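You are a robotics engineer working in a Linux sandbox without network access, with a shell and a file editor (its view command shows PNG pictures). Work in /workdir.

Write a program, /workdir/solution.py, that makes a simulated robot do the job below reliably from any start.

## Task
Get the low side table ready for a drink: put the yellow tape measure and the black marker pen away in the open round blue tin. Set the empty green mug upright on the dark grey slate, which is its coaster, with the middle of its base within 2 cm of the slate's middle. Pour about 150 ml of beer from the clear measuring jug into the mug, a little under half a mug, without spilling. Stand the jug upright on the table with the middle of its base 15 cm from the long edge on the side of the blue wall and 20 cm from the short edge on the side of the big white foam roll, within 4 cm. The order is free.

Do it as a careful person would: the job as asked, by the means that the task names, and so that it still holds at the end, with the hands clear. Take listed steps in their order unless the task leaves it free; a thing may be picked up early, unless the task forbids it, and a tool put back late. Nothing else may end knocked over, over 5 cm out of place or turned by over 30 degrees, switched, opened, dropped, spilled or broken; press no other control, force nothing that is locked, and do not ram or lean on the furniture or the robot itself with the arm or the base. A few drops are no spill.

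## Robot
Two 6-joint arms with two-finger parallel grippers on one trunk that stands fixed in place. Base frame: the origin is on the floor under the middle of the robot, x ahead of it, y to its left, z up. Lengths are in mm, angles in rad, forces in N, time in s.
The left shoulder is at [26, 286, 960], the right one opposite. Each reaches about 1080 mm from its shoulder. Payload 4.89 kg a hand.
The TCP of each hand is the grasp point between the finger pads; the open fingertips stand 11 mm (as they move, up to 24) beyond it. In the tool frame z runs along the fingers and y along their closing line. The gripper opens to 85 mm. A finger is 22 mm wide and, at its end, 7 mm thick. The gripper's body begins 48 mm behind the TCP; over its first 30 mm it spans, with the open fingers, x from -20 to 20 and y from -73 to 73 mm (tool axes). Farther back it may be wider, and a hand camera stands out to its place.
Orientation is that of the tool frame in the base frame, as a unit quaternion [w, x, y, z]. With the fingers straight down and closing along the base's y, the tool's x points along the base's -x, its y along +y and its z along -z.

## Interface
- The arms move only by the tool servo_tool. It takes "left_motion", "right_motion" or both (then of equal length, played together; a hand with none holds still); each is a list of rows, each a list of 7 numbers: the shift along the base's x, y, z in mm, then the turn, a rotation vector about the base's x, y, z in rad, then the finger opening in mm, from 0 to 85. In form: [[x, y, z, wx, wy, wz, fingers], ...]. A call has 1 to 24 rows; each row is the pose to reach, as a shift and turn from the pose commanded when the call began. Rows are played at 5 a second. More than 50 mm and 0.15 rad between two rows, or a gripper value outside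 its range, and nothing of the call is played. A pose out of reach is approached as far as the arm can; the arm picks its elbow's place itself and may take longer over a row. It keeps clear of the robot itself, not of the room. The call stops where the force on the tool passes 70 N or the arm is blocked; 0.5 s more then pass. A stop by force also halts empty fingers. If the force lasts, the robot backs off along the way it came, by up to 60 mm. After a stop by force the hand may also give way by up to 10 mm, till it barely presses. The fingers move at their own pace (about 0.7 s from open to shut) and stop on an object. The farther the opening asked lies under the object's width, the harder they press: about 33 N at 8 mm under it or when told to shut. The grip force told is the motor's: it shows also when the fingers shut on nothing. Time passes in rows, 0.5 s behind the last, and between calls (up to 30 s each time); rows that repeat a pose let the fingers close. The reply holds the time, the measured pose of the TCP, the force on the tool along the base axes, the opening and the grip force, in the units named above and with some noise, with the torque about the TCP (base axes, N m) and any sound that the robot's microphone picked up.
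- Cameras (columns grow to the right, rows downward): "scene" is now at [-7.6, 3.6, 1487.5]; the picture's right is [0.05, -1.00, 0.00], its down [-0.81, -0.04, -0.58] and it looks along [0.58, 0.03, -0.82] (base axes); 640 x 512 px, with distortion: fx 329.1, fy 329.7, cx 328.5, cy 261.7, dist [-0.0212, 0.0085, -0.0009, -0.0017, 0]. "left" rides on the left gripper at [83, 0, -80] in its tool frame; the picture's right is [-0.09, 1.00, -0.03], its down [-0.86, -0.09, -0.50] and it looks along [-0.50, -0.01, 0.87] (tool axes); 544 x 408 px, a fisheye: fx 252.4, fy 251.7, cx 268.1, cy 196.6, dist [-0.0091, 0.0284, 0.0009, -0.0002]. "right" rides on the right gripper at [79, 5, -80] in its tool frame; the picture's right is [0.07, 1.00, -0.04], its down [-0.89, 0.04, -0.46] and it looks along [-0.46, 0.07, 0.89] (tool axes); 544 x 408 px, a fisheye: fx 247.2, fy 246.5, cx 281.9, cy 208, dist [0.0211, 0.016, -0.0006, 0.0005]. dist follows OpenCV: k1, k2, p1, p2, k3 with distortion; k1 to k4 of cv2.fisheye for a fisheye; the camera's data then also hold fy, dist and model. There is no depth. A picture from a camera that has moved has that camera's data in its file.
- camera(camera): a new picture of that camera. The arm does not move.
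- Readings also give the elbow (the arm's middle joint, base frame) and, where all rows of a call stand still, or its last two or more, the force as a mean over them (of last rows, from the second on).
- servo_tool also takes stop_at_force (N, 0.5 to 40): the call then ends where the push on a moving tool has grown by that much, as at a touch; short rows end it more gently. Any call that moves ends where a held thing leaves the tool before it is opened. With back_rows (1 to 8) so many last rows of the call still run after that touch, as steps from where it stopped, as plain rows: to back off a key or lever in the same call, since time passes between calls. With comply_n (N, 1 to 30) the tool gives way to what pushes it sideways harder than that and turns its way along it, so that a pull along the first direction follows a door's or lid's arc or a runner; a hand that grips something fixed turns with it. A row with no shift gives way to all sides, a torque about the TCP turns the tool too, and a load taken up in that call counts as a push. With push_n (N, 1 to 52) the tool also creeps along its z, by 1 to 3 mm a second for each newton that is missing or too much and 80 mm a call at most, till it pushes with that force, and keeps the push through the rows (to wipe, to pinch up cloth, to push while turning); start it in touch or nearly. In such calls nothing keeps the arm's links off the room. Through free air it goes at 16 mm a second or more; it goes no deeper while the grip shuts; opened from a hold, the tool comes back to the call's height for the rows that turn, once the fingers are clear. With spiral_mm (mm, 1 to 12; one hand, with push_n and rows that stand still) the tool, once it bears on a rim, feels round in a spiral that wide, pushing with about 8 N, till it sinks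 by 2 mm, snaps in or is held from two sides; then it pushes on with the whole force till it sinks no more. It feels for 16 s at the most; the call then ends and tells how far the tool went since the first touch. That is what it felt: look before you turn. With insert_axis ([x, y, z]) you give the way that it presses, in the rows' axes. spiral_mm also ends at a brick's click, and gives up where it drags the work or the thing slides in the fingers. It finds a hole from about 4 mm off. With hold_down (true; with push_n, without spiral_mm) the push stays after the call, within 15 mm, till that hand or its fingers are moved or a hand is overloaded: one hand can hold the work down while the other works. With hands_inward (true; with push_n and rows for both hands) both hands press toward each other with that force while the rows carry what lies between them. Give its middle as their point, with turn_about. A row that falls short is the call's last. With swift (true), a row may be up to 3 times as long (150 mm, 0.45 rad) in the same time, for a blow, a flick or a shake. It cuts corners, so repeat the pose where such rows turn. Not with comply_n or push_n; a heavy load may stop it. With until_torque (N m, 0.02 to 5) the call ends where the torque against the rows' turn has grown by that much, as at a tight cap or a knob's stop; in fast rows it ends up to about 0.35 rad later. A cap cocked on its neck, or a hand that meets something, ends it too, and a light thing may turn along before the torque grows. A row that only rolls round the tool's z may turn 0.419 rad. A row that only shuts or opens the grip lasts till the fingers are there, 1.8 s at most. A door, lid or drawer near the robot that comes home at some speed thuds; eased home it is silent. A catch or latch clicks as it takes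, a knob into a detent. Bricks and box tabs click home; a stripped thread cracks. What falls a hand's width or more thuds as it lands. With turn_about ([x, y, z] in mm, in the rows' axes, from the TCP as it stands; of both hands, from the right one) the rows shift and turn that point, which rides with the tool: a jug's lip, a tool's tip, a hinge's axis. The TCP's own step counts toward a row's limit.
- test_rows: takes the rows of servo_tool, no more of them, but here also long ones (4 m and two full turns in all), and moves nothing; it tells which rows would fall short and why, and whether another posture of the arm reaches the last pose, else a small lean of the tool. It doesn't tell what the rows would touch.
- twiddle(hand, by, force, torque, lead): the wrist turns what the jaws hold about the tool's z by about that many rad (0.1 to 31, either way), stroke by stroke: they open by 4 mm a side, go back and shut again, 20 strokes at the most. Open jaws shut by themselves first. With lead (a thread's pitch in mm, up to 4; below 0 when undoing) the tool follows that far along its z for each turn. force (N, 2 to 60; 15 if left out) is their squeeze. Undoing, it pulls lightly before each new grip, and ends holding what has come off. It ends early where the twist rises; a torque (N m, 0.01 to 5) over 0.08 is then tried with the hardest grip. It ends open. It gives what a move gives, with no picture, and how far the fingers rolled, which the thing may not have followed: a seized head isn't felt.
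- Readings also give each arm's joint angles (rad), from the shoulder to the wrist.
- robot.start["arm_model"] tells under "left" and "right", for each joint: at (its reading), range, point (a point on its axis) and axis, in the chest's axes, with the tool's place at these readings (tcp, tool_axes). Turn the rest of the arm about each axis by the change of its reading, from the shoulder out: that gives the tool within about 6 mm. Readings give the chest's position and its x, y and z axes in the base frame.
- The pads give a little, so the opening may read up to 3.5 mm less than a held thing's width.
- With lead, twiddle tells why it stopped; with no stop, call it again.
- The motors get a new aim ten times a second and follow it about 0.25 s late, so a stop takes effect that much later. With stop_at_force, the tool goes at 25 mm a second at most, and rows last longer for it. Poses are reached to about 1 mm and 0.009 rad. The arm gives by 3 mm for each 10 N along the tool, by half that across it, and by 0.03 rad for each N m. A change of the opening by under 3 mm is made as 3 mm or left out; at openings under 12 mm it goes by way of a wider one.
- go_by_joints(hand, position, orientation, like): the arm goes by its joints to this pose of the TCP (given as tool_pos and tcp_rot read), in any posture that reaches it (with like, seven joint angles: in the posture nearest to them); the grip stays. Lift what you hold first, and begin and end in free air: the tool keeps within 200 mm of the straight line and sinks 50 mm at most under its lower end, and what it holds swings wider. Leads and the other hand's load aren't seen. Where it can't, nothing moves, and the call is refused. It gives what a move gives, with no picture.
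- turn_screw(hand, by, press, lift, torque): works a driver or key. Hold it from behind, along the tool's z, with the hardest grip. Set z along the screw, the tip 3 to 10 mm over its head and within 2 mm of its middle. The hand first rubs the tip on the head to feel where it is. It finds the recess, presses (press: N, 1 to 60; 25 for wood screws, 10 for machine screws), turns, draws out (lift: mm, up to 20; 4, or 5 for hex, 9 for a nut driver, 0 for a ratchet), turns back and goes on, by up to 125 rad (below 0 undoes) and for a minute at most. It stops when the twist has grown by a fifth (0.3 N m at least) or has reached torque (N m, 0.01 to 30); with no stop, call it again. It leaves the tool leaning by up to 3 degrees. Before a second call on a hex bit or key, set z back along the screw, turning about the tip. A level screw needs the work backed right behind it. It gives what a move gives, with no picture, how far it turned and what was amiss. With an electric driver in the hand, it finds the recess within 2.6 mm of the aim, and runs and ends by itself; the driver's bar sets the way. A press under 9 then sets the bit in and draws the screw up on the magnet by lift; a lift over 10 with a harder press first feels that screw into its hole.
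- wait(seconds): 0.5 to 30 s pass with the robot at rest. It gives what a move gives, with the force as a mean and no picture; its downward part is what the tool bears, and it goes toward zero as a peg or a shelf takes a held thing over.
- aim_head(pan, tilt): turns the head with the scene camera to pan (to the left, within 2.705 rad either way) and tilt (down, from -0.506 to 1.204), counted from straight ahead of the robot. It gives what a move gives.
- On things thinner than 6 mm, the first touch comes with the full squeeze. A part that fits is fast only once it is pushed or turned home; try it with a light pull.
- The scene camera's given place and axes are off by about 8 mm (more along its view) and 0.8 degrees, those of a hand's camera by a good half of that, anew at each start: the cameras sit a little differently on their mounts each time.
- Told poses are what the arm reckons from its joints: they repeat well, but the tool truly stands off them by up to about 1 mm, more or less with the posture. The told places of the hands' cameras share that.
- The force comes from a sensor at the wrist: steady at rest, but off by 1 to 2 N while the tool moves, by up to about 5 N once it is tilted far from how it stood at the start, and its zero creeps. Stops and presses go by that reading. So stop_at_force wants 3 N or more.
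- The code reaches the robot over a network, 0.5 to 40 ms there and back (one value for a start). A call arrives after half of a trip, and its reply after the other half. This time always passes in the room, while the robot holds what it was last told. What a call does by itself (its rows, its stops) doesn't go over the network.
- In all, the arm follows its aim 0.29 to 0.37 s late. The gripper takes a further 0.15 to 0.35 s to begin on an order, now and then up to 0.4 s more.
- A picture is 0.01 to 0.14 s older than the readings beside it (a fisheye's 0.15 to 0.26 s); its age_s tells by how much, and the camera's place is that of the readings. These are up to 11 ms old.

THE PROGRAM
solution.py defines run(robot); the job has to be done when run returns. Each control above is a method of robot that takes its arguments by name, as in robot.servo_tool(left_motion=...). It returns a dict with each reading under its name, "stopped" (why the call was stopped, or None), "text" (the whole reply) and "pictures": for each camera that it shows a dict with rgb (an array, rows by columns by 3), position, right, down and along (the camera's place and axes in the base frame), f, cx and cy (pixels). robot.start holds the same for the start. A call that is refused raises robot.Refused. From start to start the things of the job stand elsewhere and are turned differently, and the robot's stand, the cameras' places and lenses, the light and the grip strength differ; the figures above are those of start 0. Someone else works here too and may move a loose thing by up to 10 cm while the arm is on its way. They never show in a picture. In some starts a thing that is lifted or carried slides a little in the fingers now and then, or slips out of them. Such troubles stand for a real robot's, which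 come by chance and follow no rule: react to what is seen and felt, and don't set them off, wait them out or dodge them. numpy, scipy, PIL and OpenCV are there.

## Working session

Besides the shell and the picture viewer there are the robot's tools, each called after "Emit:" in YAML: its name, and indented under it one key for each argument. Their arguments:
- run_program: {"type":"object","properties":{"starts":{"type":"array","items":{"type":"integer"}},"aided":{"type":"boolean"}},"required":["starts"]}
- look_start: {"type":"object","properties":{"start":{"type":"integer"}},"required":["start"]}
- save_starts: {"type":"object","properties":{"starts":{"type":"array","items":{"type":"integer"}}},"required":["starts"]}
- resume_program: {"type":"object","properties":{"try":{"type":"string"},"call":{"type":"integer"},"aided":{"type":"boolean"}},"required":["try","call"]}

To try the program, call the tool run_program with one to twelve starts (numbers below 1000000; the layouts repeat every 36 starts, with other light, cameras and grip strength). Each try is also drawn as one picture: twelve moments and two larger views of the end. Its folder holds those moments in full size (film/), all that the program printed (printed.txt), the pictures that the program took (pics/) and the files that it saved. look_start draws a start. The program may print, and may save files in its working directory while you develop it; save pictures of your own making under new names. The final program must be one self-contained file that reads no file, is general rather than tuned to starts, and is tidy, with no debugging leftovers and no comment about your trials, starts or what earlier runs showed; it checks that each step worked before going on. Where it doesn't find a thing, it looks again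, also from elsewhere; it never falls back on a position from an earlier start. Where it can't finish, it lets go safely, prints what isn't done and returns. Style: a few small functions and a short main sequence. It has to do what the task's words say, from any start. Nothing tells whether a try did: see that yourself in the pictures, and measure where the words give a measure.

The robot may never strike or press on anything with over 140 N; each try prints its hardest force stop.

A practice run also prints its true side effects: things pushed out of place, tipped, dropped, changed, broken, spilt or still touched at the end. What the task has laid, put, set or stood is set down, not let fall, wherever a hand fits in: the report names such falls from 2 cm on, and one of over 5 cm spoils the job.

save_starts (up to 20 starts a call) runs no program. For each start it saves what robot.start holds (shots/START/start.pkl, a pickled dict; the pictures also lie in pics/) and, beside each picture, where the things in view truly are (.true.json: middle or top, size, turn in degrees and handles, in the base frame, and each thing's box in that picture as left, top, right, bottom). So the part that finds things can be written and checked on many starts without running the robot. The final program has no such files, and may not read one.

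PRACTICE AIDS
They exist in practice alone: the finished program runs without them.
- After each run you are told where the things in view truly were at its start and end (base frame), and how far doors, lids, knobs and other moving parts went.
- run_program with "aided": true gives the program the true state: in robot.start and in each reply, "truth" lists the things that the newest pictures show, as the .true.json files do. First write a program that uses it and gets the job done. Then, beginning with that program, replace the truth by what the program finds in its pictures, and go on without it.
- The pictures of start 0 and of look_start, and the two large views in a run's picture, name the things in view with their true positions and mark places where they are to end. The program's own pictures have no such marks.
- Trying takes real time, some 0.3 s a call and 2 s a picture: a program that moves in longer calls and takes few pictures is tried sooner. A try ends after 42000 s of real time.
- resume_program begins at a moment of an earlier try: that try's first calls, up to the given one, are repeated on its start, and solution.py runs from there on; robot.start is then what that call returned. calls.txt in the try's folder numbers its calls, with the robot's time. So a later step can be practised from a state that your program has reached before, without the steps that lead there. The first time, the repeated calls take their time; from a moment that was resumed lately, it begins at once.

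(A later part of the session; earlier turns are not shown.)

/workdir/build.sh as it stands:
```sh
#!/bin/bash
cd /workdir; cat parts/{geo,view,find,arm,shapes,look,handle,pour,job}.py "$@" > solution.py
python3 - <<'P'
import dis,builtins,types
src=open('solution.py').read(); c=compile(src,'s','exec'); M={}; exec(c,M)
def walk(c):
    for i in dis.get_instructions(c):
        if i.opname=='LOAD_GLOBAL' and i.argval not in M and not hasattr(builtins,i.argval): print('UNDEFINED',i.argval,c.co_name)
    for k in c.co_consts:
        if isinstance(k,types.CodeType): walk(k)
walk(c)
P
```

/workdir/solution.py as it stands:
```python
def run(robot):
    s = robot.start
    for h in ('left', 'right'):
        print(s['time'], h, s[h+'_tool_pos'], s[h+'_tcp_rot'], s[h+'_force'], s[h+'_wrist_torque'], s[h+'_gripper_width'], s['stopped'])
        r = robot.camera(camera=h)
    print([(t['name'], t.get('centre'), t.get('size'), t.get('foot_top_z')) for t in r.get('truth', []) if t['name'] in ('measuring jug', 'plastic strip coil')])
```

```bash
cd /workdir && ./build.sh && wc -l solution.py parts/*.py && cat parts/handle.py parts/job.py
```

```text
 1023 solution.py
  145 parts/arm.py
   73 parts/find.py
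  129 parts/geo.py
  171 parts/handle.py
   95 parts/job.py
  115 parts/look.py
   98 parts/pour.py
  126 parts/shapes.py
   71 parts/view.py
 2046 total


# ---------------------------------------------------------------- handling

def obstacles(room, moved):
    others = [thing for thing in room.things if thing is not moved and thing.pose is not None]
    return KDTree(np.concatenate([apply(thing.pose, thing.shape.walls) for thing in others] + [room.clutter]))


def is_clear(tree, poses, points, gap):
    return all(np.isinf(tree.query(apply(pose, points), distance_upper_bound=gap)[0]).all() for pose in poses)


def ways(room, start, goal):
    """Level ways from over start to over goal, the lowest and shortest first; a detour's corner is for turning."""
    corners = [room.table @ shift(x, y) for x in (-220, -140, -60) for y in (-290, -200, -110)]
    corners = [start, goal] + sorted(corners, key=lambda corner: apart(start, corner) + apart(corner, goal))
    for height in CARRY_HEIGHTS:
        height = max(height, spot(start)[2] - spot(room.table)[2])
        ends = [raised(end, room.table, height) for end in (start, goal)]
        yield ends
        for corner in corners:
            turning = [shift(*spot(raised(corner, room.table, height)) - spot(end)) @ end for end in ends]
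            yield [ends[0], *turning, ends[1]]


def plan_carry(room, arm, thing, grip, held, goals, beyond, gap, spare=1.0):
    """The first goal that suits a thing held at the end of a route, the lift and a clear way to it, or None."""
    tree, start = obstacles(room, thing), held[0][-1] @ inv(grip)
    points = np.r_[apply(inv(grip), thing.shape.walls), hand_points(thing.shape.width + 12)]

    def passes(poses):
        sunk = [raised(shift(z=-SLIDE) @ pose, room.table, CARRY_HEIGHTS[0]) @ grip for pose in poses]
        return is_clear(tree, sunk, points, 16 * spare)

    for goal in goals:
        ends = [goal @ pose @ grip for pose in (np.eye(4), *beyond)]
        fits = arm.spans(ends) and is_clear(tree, ends, points, gap * spare)
        if not (fits and arm.route(ends, after=held, spare=spare)):
            continue
        for first, *stops in ways(room, start, goal):
            lift = passes(stops) and arm.route([first], grip, 0.4, held, spare)
            way = lift and arm.route(stops, grip, 0.6, lift, spare)
            if way and passes(way[0] @ inv(grip)) and arm.route(ends, after=way, spare=spare):
                return goal, lift[0], way[0]
    return None


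def plan_grip(room, thing, goals, arms, grips, beyond=()):
    """The arm and the grip with the most room that can take a thing to one of the goals, or None."""
    tree, hand = obstacles(room, thing), hand_points(thing.shape.opening)
    for gap, arm, grip in product(GAPS + (0,), arms, grips):
        held = is_clear(tree, [thing.pose @ grip], hand, gap) and arm.route(arm.overhead(thing.pose @ grip))
        if held and plan_carry(room, arm, thing, grip, held, goals, beyond, max(gap, GAPS[-1])):
            return arm, grip
    return None


def pick(room, thing, arm, grip):
    """Grips a thing, making sure on the way down that it is still there."""
    pose = thing.pose @ grip
    make_way(room, arm)
    confirm(arm.travel(raised(shift(z=70) @ pose, room.table, 130)).look(), thing)
    arm.fingers(thing.shape.opening)
    arm.move(pose, pace=0.4, stop_at_force=6)
    if norm(spot(arm.pose) - spot(pose)) > 7:
        raise Trouble("the fingers met something over the %s" % thing.name)
    confirm(arm.look(), thing, slack=14 if thing is room.tape else 4)
    arm.fingers(0)
    if not thing.shape.width / 3 < arm.width < thing.shape.width + 8:
        arm.fingers(thing.shape.opening)
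        raise Trouble("the fingers missed the %s" % thing.name)
    arm.load, arm.grip = thing, inv(thing.pose) @ arm.pose


def slid(grip, *ranges):
    """The grip after every slide made of the given shifts and turns in degrees, along and about the tool's axes."""
    return np.array([grip @ shift(*slide[:3]) @ turn(*rad(slide[3:])) for slide in product(*ranges)])


def has_slipped(arm):
    """Whether the load hangs near the fingertips: the tape then looks too narrow, a vessel fits better lower down."""
    shape, view = arm.load.shape, arm.look(settle=False)
    if shape is TAPE:
        rgb, _ = view.sample(apply(arm.pose @ inv(arm.grip), TAPE_TOP))
        return (yellow(*cv2.split(rgb + 4)) > 0).mean(1).max() < 0.8
    scores = matcher(view, JUG_MARKS if shape is JUG else MUG_MARKS)
    held, slipped = (slid(arm.grip, range(-6, 7, 3), (-2, 0, 2), depths, [0], np.linspace(-4.5, 4.5, 7), [0])
                     for depths in (range(-14, 5, 2), range(-36, -19, 2)))
    return scores(arm.pose @ inv(slipped), 2).max() > 1.15 * scores(arm.pose @ inv(held), 2).max()


def play_watching(room, arm, lift, way):
    """Carries the load, with a look at it after each stretch; one that has slipped is to stay where it is."""
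    thing = arm.load
    for stretch in filter(None, (lift, way[:4], way[4:10], way[10:])):
        arm.play(stretch)
        if has_slipped(arm) and thing.is_news("slipped"):
            thing.pose = grounded(room, thing, arm.pose @ inv(arm.grip))
            raise Trouble("the %s has slipped in the fingers" % thing.name)


def carry(room, arm, goals, beyond=(), gaps=GAPS, watch=True):
    """Takes the load to over the first goal that suits, and returns that goal."""
    for gap in gaps:
        plan = plan_carry(room, arm, arm.load, arm.grip, ([arm.pose], arm.angles), goals, beyond, gap, 0.85)
        if plan:
            goal, lift, way = plan
            if watch and any(arm.load.shape is shape for shape in (TAPE, MUG, JUG)):
                play_watching(room, arm, lift, way)
            else:
                arm.play(lift)
                arm.play(way)
            return goal
    raise Trouble("there is no way to carry the %s" % arm.load.name)


def set_down(room, arm, goal):
    """Lowers the load until it is borne, and only then opens the fingers."""
    thing = arm.load
    borne = arm.move(shift(z=-12) @ goal @ arm.grip, pace=0.3, stop_at_force=4)
    if not borne or spot(arm.pose @ inv(arm.grip))[2] > spot(goal)[2] + SLIDE + 24:
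        room.blocked.append(goal)
        arm.move(shift(z=50) @ arm.pose, pace=0.4)
        raise Trouble("the %s did not come down at its place" % thing.name)
    thing.pose, arm.load = grounded(room, thing, goal), None
    arm.fingers(min(thing.shape.width + 14, 85))
    arm.move(shift(z=45) @ arm.pose, pace=0.4)
    arm.move(raised(arm.pose, room.table, OVERHEAD))


def transfer(room, thing, goals, support=None):
    """Picks a thing up and sets it down at the first of the goals that suits; returns False if no hand can."""
    arms = sorted(room.arms, key=lambda arm: max(apart(arm.base, thing.pose), apart(arm.base, goals[0])))
    plan = plan_grip(room, thing, goals, arms, thing.shape.grips)
    if plan is None:
        return False
    arm, grip = plan
    pick(room, thing, arm, grip)
    goal = carry(room, arm, goals)
    if support:
        confirm(arm.look(), support)
    set_down(room, arm, goal)
    return True


def move_nearer(room, thing):
    if not transfer(room, thing, [place for place in free_places(room) if apart(place, thing.pose) > 40]):
        raise Trouble("no hand can take the %s" % thing.name)


def turns(place, yaw, most=6):
    """Upright poses at a place, turned more and more from yaw."""
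    return [stand(spot(place), yaw + i * TURN_STEP) for i in sorted(range(-most, most + 1), key=abs)]


def free_places(room):
    """Poses on the table that are easy to reach."""
    places = [room.table @ shift(x, y) for y in (-200, -120, -270, 0, 120) for x in (-60, -150, 30)]
    return [pose for place in places for pose in turns(place, -0.8)]


def let_go(room):
    """Sets down whatever is still held, as near as can be to its own place, and lifts the hands."""
    for arm in room.arms:
        if arm.load:
            places = sorted([arm.load.pose] + free_places(room), key=lambda place: apart(place, arm.load.pose))
            places = [place for place in places if all(apart(place, other) > 40 for other in room.blocked)]
            set_down(room, arm, carry(room, arm, places, gaps=GAPS[-1:], watch=False))
        if room.table is not None:
            arm.move(raised(arm.pose, room.table, OVERHEAD), pace=0.5)


# ---------------------------------------------------------------- the job

def mug_places(room):
    return turns(room.slate.pose @ shift(z=SLATE_TOP[2]), heading(room.table) + np.pi, 3)


def jug_places(room):
    place = room.table @ shift(TABLE_TOP[0] / 2 - JUG_PLACE[0], JUG_PLACE[1] - TABLE_TOP[1] / 2)
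    return [pose for nearer in (0, -10) for pose in turns(place @ shift(nearer, nearer / 2), heading(room.jug.pose))]


def bring(room, thing, support, goals, within):
    """Moves a thing until it is seen close enough to the middle of its support, or else to the first goal."""
    for _ in range(3):
        inspect(room, *filter(None, (support, thing)))
        if apart(thing.pose, support.pose if support else goals()[0]) < within:
            return
        if not transfer(room, thing, goals(), support):
            move_nearer(room, thing)
    raise Trouble("the %s does not stay at its place" % thing.name)


def put_in_tin(room, thing, other):
    """Lays a thing into the tin, in line with the other one if that is there already."""
    def goals():
        yaw = heading(thing.pose)
        if other.pose is not None:
            yaw += (heading(other.pose) - yaw) % TURN_STEP
        return [pose @ place for group in thing.shape.spots for pose in turns(room.tin.pose, yaw) for place in group]

    if is_in_tin(room, other.pose):
        locate(close_views(room, other), room, other, other.pose, 130)
    bring(room, thing, room.tin, goals, within=80)


def put_pen_away(room):
    put_in_tin(room, room.pen, room.tape)


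def put_tape_away(room):
    put_in_tin(room, room.tape, room.pen)


def set_mug_on_slate(room):
    bring(room, room.mug, room.slate, lambda: mug_places(room), within=11)


def pour_beer(room):
    """Pours, stands the jug down to read how much has gone, and tops up if that is too little."""
    set_mug_on_slate(room)
    arm, farther = room.right, 0
    for top_up in range(4):
        beer = beer_in_jug(room)
        if room.beer_to_keep is None:
            room.beer_to_keep = beer - SERVING
        if beer < room.beer_to_keep + 18:
            print("about %.0f ml of beer are poured" % (room.beer_to_keep + SERVING - beer))
            return
        first, last = tilt_that_keeps(beer), tilt_that_keeps(room.beer_to_keep)
        if top_up:
            farther += np.clip(last - first - 1.2, 0.5 * (top_up - 1), 2)
        mug = fetch_jug(room, last)
        confirm(arm.look(), room.mug, slack=6)
        tip(arm, mug, first + farther - 8, last + farther)
        set_down(room, arm, carry(room, arm, jug_places(room) + free_places(room)))
    raise Trouble("too little beer has come out")


def stand_jug_aside(room):
    bring(room, room.jug, None, lambda: jug_places(room), within=22)


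def attempt(room, step, tries=6):
    """Tries a step a few times, letting go safely after each mishap; returns whether it is done."""
    for _ in range(tries):
        try:
            let_go(room)
            step(room)
            return True
        except (Trouble, room.left.robot.Refused) as trouble:
            print("%s: %s" % (step.__name__.replace("_", " "), trouble))
    return False


def run(robot):
    room = Room(robot)
    tidying, serving = (put_pen_away, put_tape_away, set_mug_on_slate), (pour_beer, stand_jug_aside)
    done = {step: attempt(room, step) for step in tidying + serving}
    for step in reversed(tidying):
        done[step] = attempt(room, step, tries=2)
    attempt(room, make_way)
    for step in done:
        print("done:" if done[step] else "NOT DONE:", step.__name__.replace("_", " "))
```

```bash
cd /workdir && cat parts/pour.py parts/arm.py parts/shapes.py
```

```text
# ---------------------------------------------------------------- pouring

def tipped(tilt):
    """The jug's pose at a tilt in degrees, seen from the mug's base with x toward the jug."""
    tilts = 0, 20, 35, 50, 60
    lip = np.interp(tilt, tilts, (70, 36, 18, 15, 15)), 0, 95 + np.interp(tilt, tilts, (74, 57, 38, 27, 24))
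    return shift(*lip) @ turn(y=-rad(tilt)) @ inv(JUG_LIP)


def tilt_that_keeps(volume):
    """The tilt in degrees at which so many ml stay in the jug."""
    heights = np.arange(3.5, 145)
    radii = bore(heights)

    def kept(tilt):
        from_lip = ((145 - heights) * np.cos(rad(tilt)) + STREAM_DEPTH) / np.sin(rad(tilt))
        shore = np.clip((from_lip - 71) / radii, -1, 1)
        return (radii ** 2 * (np.arccos(-shore) + shore * np.sqrt(1 - shore ** 2))).sum() / 1000

    return brentq(lambda tilt: kept(tilt) - max(volume, 5), 1, 110)


def beer_level(view, jug):
    """The height of the beer's dull greenish edge on the far wall of the standing jug."""
    heights, camera = np.arange(8, 120, 0.25), spot(inv(jug) @ view.pose)
    far_side = np.arctan2(-camera[1], -camera[0]) + np.linspace(-0.9, 0.9, 60)
    rgb, free = view.sample(apply(jug, jug_wall(heights, far_side)))
    rise = np.gradient(cv2.GaussianBlur(np.log(rgb + 4) @ [3, -2, 0], (0, 0), 2), heights, axis=0)
    edge = (np.tanh(10 * rise) * free).mean(1)
    if edge.max() < 0.25:
        raise Trouble("the beer's level is not to be seen")
    return heights[edge.argmax()]


def beer_in_jug(room):
    """The ml in the standing jug, read from two opposite sides."""
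    inspect(room, room.jug)
    views = close_views(room, room.jug, 85)
    _, jug = refine(views, JUG.cues[:1], room.jug.pose, [shift(z=0.7)], 0.7, 0)
    levels = [beer_level(view, jug) for view in views[::2]]
    if np.ptp(levels) > 12:
        raise Trouble("the readings of the beer's level differ")
    level = np.mean(levels)
    return np.pi * bore(level / 2) ** 2 * (level - 3) / 1000


def follow_slide(arm):
    """Sees how the jug sits in the fingers: first among all slides between the pads, then more and more finely."""
    scores, grip = matcher(arm.look(settle=False), JUG_MARKS), arm.grip
    stages = [(3, (range(-8, 9, 2), [0], range(-34, 5, 2), [0], np.linspace(-9, 9, 13), [0]))]
    stages += [(1 + step, np.outer([1, 1, 1, 0.1, 0.6, 0.8], [0, -step, step])) for step in (1, 1, 1, 0.5, 0.5, 0.25)]
    for blur, slides in stages:
        grips = slid(grip, *slides)
        score, grip = best(zip(scores(arm.pose @ inv(grips), blur), grips))
    if score < 0.7:
        raise Trouble("the jug is not to be seen in the fingers")
    arm.grip = grip
    if spot(grip)[2] > 148 or abs(grip[2, 0]) > 0.2:
        raise Trouble("the jug has slid too far in the fingers")


def pouring_places(room):
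    """Poses of the upright jug beside the mug, its spout toward it."""
    if room.mug.pose is None:
        raise Trouble("the mug is not to be seen")
    return [stand(spot(room.mug.pose), heading(room.table) + rad(side)) @ tipped(0)
            for side in (-15, 0, -25, -75, -60, -35, -90, 15)]


def tip(arm, mug, first, last):
    """Tips the jug steadily from the first tilt to the last, making up for slides, and then quickly back."""
    def play(tilts):
        arm.play([mug @ tipped(tilt) @ arm.grip for tilt in tilts])

    try:
        for tilts in (first * ease(15), np.arange(last - 3, first, -0.8)[::-1], last - np.array([2, 1, 0, 0, 0])):
            follow_slide(arm)
            play(tilts)
    finally:
        reached = np.degrees(norm(rotvec(inv(mug) @ arm.pose @ inv(arm.grip))))
        play(reached * (1 - np.sin(np.linspace(0, np.pi / 2, int(reached / 4.5) + 4)[1:])))
    follow_slide(arm)


def fetch_jug(room, last):
    """Brings the jug to the mug; returns the mug's pose with x toward the jug."""
    tipping = [inv(tipped(0)) @ tipped(tilt) for tilt in np.linspace(20, last + 8, 5)]
    for retry in (False, True):
        if retry:
            move_nearer(room, room.jug)
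            inspect(room, room.jug)
        plan = plan_grip(room, room.jug, pouring_places(room), [room.right], POURING_GRIPS, tipping)
        if plan:
            pick(room, room.jug, *plan)
            return carry(room, room.right, pouring_places(room), tipping) @ inv(tipped(0))
    raise Trouble("the jug cannot be taken to the mug")


# ---------------------------------------------------------------- arms

WRIST, WRIST_REACH = shift(z=-242), 926


class Chain:
    """The joints of one arm."""

    def __init__(self, start, hand):
        model, axes, chest = start["arm_model"][hand], np.array(start["chest axes"]), start["chest position"]
        self.used = np.ptp(model["range"], axis=1) > 0
        self.zero, self.range = np.array(model["at"])[self.used], np.array(model["range"])[self.used]
        self.points = np.array(model["point"])[self.used] @ axes + chest
        self.axes = np.array(model["axis"])[self.used] @ axes
        self.tool = shift(*np.array(model["tcp"]) @ axes + chest)
        self.tool[:3, :3] = (np.array(model["tool_axes"]) @ axes).T

    def forward(self, angles):
        pose, points, axes = np.eye(4), [], []
        for point, axis, angle in zip(self.points, self.axes, angles - self.zero):
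            points.append(apply(pose, point))
            axes.append(pose[:3, :3] @ axis)
            pose = pose @ shift(*point) @ turn(*axis * angle) @ shift(*-point)
        return pose @ self.tool, np.array(points), np.array(axes)

    def solve(self, goal, angles):
        """Joint angles near the given ones that reach goal and the joints' places, or None."""
        for _ in range(12):
            tool, points, axes = self.forward(angles)
            error = np.r_[(spot(goal) - spot(tool)) / 300, rotvec(goal @ inv(tool))]
            if norm(error) < 0.004:
                return angles, points
            jacobian = np.r_[np.cross(axes, spot(tool) - points).T / 300, axes.T]
            angles = angles + jacobian.T @ np.linalg.solve(jacobian @ jacobian.T + 1e-3 * np.eye(6), error)
        return None


class Arm:
    """One arm with its gripper and its camera."""

    def __init__(self, robot, hand):
        self.robot, self.hand, self.side = robot, hand, 1 if hand == "left" else -1
        self.chain = Chain(robot.start, hand)
        self.base, self.rest = shift(*self.chain.points[0]), hold([320, 400 * self.side, 960], -0.5 * self.side)
        self.opening, self.mount, self.first_shots = 85, np.eye(4), []
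        self.table = self.load = self.grip = None
        self.read(robot.start)

    def read(self, reply):
        self.pose = shift(*reply[self.hand + "_tool_pos"])
        self.pose[:3, :3] = Rotation.from_quat(np.roll(reply[self.hand + "_tcp_rot"], -1)).as_matrix()
        self.width = reply[self.hand + "_gripper_width"]
        self.angles = np.array(reply[self.hand + "_joint angles"])[self.chain.used]
        return reply

    def spans(self, poses):
        return all(norm(spot(pose @ WRIST) - spot(self.base)) < WRIST_REACH for pose in poses)

    def allows(self, angles, joints, spare):
        """Whether a posture keeps from the joints' limits and the furniture around the table, with 0 to 1 to spare."""
        to_limits = np.minimum(angles - self.chain.range[:, 0], self.chain.range[:, 1] - angles)
        wrist_bend = abs(np.sin(angles[4]))
        if to_limits.min() < 0.02 + 0.05 * spare or to_limits[2] < 0.28 * spare or wrist_bend < 0.2 + 0.15 * spare:
            return False
        if self.table is None:
            return True
        x, y, z = apply(inv(self.table), joints[3:]).T
        return np.min([np.max([520 + y, z - 525, -365 - x], 0), np.maximum(480 - y, -200 - x), 325 - x]) > 35 * spare

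    def follow(self, poses, angles, spare):
        for pose in poses:
            solved = self.chain.solve(pose, angles)
            if solved is None or not self.allows(*solved, spare if pose is poses[-1] else 0.6 * spare):
                return None
            angles = solved[0]
        return angles

    def route(self, stops, grip=np.eye(4), pace=3.0, after=None, spare=1.0):
        """Tool poses that lead what is held at grip through the stops, and the last joint angles, or None."""
        poses, angles = ([after[0][-1]], after[1]) if after else ([self.pose], self.angles)
        if not self.spans(stop @ grip for stop in stops):
            return None
        for stop in stops:
            for long_way in (False, True):
                leg = [pose @ grip for pose in line(poses[-1] @ inv(grip), stop, pace, long_way)]
                reached = self.follow(leg, angles, spare)
                if reached is not None:
                    break
            else:
                return None
            poses, angles = poses + leg, reached
        return poses[1:], angles

    def play(self, poses, **options):
        """Plays tool poses; returns why they were stopped, which is trouble unless an option asks for it."""
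        stopped = None
        while len(poses) and not stopped:
            rows = [[*spot(to) - spot(self.pose), *rotvec(to @ inv(self.pose)), self.opening] for to in poses[:24]]
            motion = {self.hand + "_motion": np.array(rows).tolist()}
            poses, stopped = poses[24:], self.read(self.robot.servo_tool(**motion, **options))["stopped"]
        if self.load and self.width < self.load.shape.width / 4:
            lost, self.load = self.load, None
            raise Trouble("the %s has left the fingers" % lost.name)
        if stopped and not options:
            raise Trouble(stopped)
        return stopped

    def move(self, *stops, pace=1.0, **options):
        route = self.route(stops, pace=pace, spare=0.3)
        if route is None:
            raise Trouble("the %s arm cannot get there" % self.hand)
        return self.play(route[0], **options)

    def overhead(self, pose):
        """Stops that take the empty hand over everything on the table to a pose."""
        if self.table is None:
            return [pose]
        return [raised(self.pose, self.table, OVERHEAD), raised(pose, self.table, OVERHEAD), pose]

    def travel(self, pose):
        self.opening = 85
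        self.move(*self.overhead(pose))
        return self

    def fingers(self, opening):
        self.opening = opening
        self.play([self.pose] * 4)

    def shoot(self, settle=True):
        if settle:
            self.read(self.robot.wait(seconds=0.5))
        return self.robot.camera(camera=self.hand)["pictures"][self.hand], self.pose, self.width

    def look(self, settle=True):
        return View(*self.shoot(settle), self.mount)

    def look_from(self, poses):
        """Views from several poses; the first ten also calibrate the camera."""
        shots = [self.travel(pose).shoot() for pose in poses]
        if len(self.first_shots) < 10:
            self.first_shots += shots
            self.mount = calibrate([View(*shot) for shot in self.first_shots])
        return [View(*shot, self.mount) for shot in shots]


# ---------------------------------------------------------------- the things

def wood(r, g, b):
    return np.minimum(2.5 * np.log(r / g), 3 - g / 50)


def dark(r, g, b):
    return 2 - np.log(r) / 2.7


def grey(r, g, b):
    return np.minimum(1.2 - 2.5 * np.log(np.maximum(r, b) / g), 3 - g / 50)


def yellow(r, g, b):
    return np.minimum(3 * np.log(np.minimum(r, g) / b) - 1.3, 3 - 10 * np.abs(np.log(r / g) - 0.15))


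def green(r, g, b):
    return 5 * np.log(g / np.maximum(r, b)) - 0.5


def blue(r, g, b):
    return 3 * np.log(b / np.maximum(r, g)) - 0.6


def middle_grips(height, back=0):
    """Grips that point at a height over a thing's middle, with the TCP that far back from it."""
    return [hold([0, 0, height + 6 * abs(lean)], yaw, lean) @ shift(z=-back)
            for lean in (0, -0.3, 0.3, -0.5, -0.7) for yaw in (0, np.pi)]


def rim_grips(radius, height, slope, places, ways=(90, -90), leans=(0, -0.25, 0.25, -0.5, 0.5)):
    return [turn(z=rad(place)) @ shift(radius, 0, height) @ turn(y=slope) @ hold([0, 0, 0], rad(way), lean)
            for lean in leans for place in places for way in ways]


def tin_spots(along, across, end, slant):
    """Groups of poses about the tin's middle: level ones first, then slanted ones that touch down with one end."""
    return [[shift(x, y, TIN_FLOOR + end * abs(tilt)) @ turn(y=tilt) for y in across]
            for tilt in (0, slant, -slant) for x in along]


def bore(height):
    """The jug's inner radius."""
    return 47.3 + 0.075 * height


def jug_wall(heights, angles, outside=0):
    """Points on the jug's wall, a row for each height."""
    angle, height = np.meshgrid(angles, heights)
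    radius = bore(height) + outside
    return np.dstack([radius * np.cos(angle), radius * np.sin(angle), height])


# A cue is a height, an outline, the colour along it (or EDGE) and a weight. A match has to score at least `least`,
# and turns beyond `swing` repeat the shape. `width` is what the fingers hold, `opening` how far they open for it,
# and `spots` are where it may lie in the tin.
Shape = namedtuple("Shape", "cues least swing walls grips width opening spots", defaults=((), 0, 0, ()))
EDGE = None
TABLE_TOP, SLATE_TOP, TIN_FLOOR = (562, 730), (170, 120, 9), 3.5
ON_THE_PEN = shift(z=TIN_FLOOR + 18)
TAPE_TOP = [[(x, y, 72) for y in range(-19, 20)] for x in range(-25, 26, 5)]
JUG_RIM = -circle(59.3 + 12.5 * np.exp(-(np.angle(circle(1)) / 0.3) ** 2))
JUG_LIP = shift(-71, 0, 145)
# The rows of the jug's red scale: height, and first and last degree from the handle.
JUG_SCALE = (120.5, -111, -65), (107, -111, -100), (93.5, -111, -75), (79, -111, -100), (64, -111, -75), (32, -89, -75)

SLATE = Shape([(9, box(170, 120), EDGE, 1), (9, box(150, 100), grey, 0.5)],
              0.7, np.pi / 2, walls((box(170, 120), 0, 0)))
TIN = Shape([(85, circle(97), EDGE, 1), (45, circle(92), blue, 0.3), (45, circle(30), blue, -0.3)],
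            0.45, 0, walls((circle(97), 0, 85)))
PEN = Shape([(8, box(120, 16), EDGE, 1), (8, box(110, 8), grey, 0.6), (8, box(134, 26), grey, -0.4),
             (8, box(110, 8), dark, 0.6), (8, box(140, 34), dark, -0.6)],
            0.8, np.pi / 2, walls((box(120, 16), 0, 16)), middle_grips(25.5), 15, 40,
            tin_spots((0, 22, -22), (16, -16), 60, 0.28))
TAPE = Shape([(55, box(78, 38), EDGE, 0.5), (10, box(50, 30), yellow, 0.4), (38, box(70, 32), yellow, 0.4),
              (64, box(44, 30), yellow, 0.4)],
             0.8, np.pi / 2, walls((box(80, 38), 0, 74)), middle_grips(37, 12), 38, 53,
             tin_spots((0, 22, -22), (23, -23, 29, -29), 40, 0.1))
FLAT_TAPES = [Shape([(36, box(80, 72), EDGE, 0.6), (38, circle(16) + label, EDGE, 0.3),
                     (38, circle(23) + label, yellow, 0.7), (38, box(14, 34) + rubber, grey, 0.3)],
                    0.8, np.pi, walls((box(76, 70), 0, 38)), middle_grips(24), 73, 85,
                    tin_spots((0, 30, -30, 38, -38, 45, -45), [0], 40, 0.1) + [[ON_THE_PEN]])
              for label, rubber in ((-9 - 4j, 29 + 11j), (-9 + 4j, 29 - 11j))]
MUG = Shape([(95, circle(37.5), EDGE, 1), (35, circle(32), green, 0.3), (76, box(18, 6) + 54, green, 0.4),
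             (76, box(18, 50) + 56, green, -0.4), (76, box(34, 13) + 57, EDGE, 0.4)],
            0.7, np.pi, walls((circle(39), 0, 95), (box(38, 12) + 58, 15, 85)),
            rim_grips(37, 84, 0, (180, 135, -135, 90, -90, 45, -45)), 5, 34)
JUG = Shape([(145, JUG_RIM, EDGE, 1), (138, box(34, 21) + 78, EDGE, 0.2), (1, circle(49), EDGE, 0.3)],
            0.5, np.pi,
            walls((circle(52), 0, 56), (circle(57), 60, 120), (JUG_RIM, 125, 145), (box(40, 20) + 82, 30, 140)),
            rim_grips(57.5, 131, 0.075, (-32, 32, -65, 65, -100, 100, -130, 130)), 4, 36)
POURING_GRIPS = rim_grips(57.5, 131, 0.075, [-32], [90], [0])

# What a hand sees of a vessel that it holds: points, whether they are red print or else an edge, and a weight.
MUG_MARKS = [(at_height(circle(37.5), 95), False, 1)]
JUG_MARKS = [(at_height(JUG_RIM, 145), False, 1), (jug_wall([1], rad(np.arange(-150, -25, 6)), 1.6)[0], False, 0.3),
             (np.hstack([jug_wall([z], rad(np.arange(*ends, 2.5)), 2) for z, *ends in JUG_SCALE])[0], True, 0.6)]


class Thing:
    """A thing of the job, with one shape for each face that it may rest on."""

    def __init__(self, name, *shapes):
        self.name, self.shapes, self.shape, self.pose = name, shapes, shapes[0], None
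        self.alarms = {}

    def is_news(self, alarm):
        """Whether to heed an alarm: not if it was raised here before and a closer look found the thing in place."""
        before, self.alarms[alarm] = self.alarms.get(alarm), self.pose
        return before is None or apart(before, self.pose) > 6


class Room:
    """The arms, and all that they have found out."""

    def __init__(self, robot):
        self.arms = self.left, self.right = Arm(robot, "left"), Arm(robot, "right")
        self.things = self.slate, self.tin, self.mug, self.jug, self.pen, self.tape = (
            Thing("slate", SLATE), Thing("tin", TIN), Thing("mug", MUG), Thing("jug", JUG),
            Thing("marker pen", PEN), Thing("tape measure", TAPE, *FLAT_TAPES))
        self.table = self.clutter = self.beer_to_keep = None
        self.surveys, self.blocked = 0, []
```

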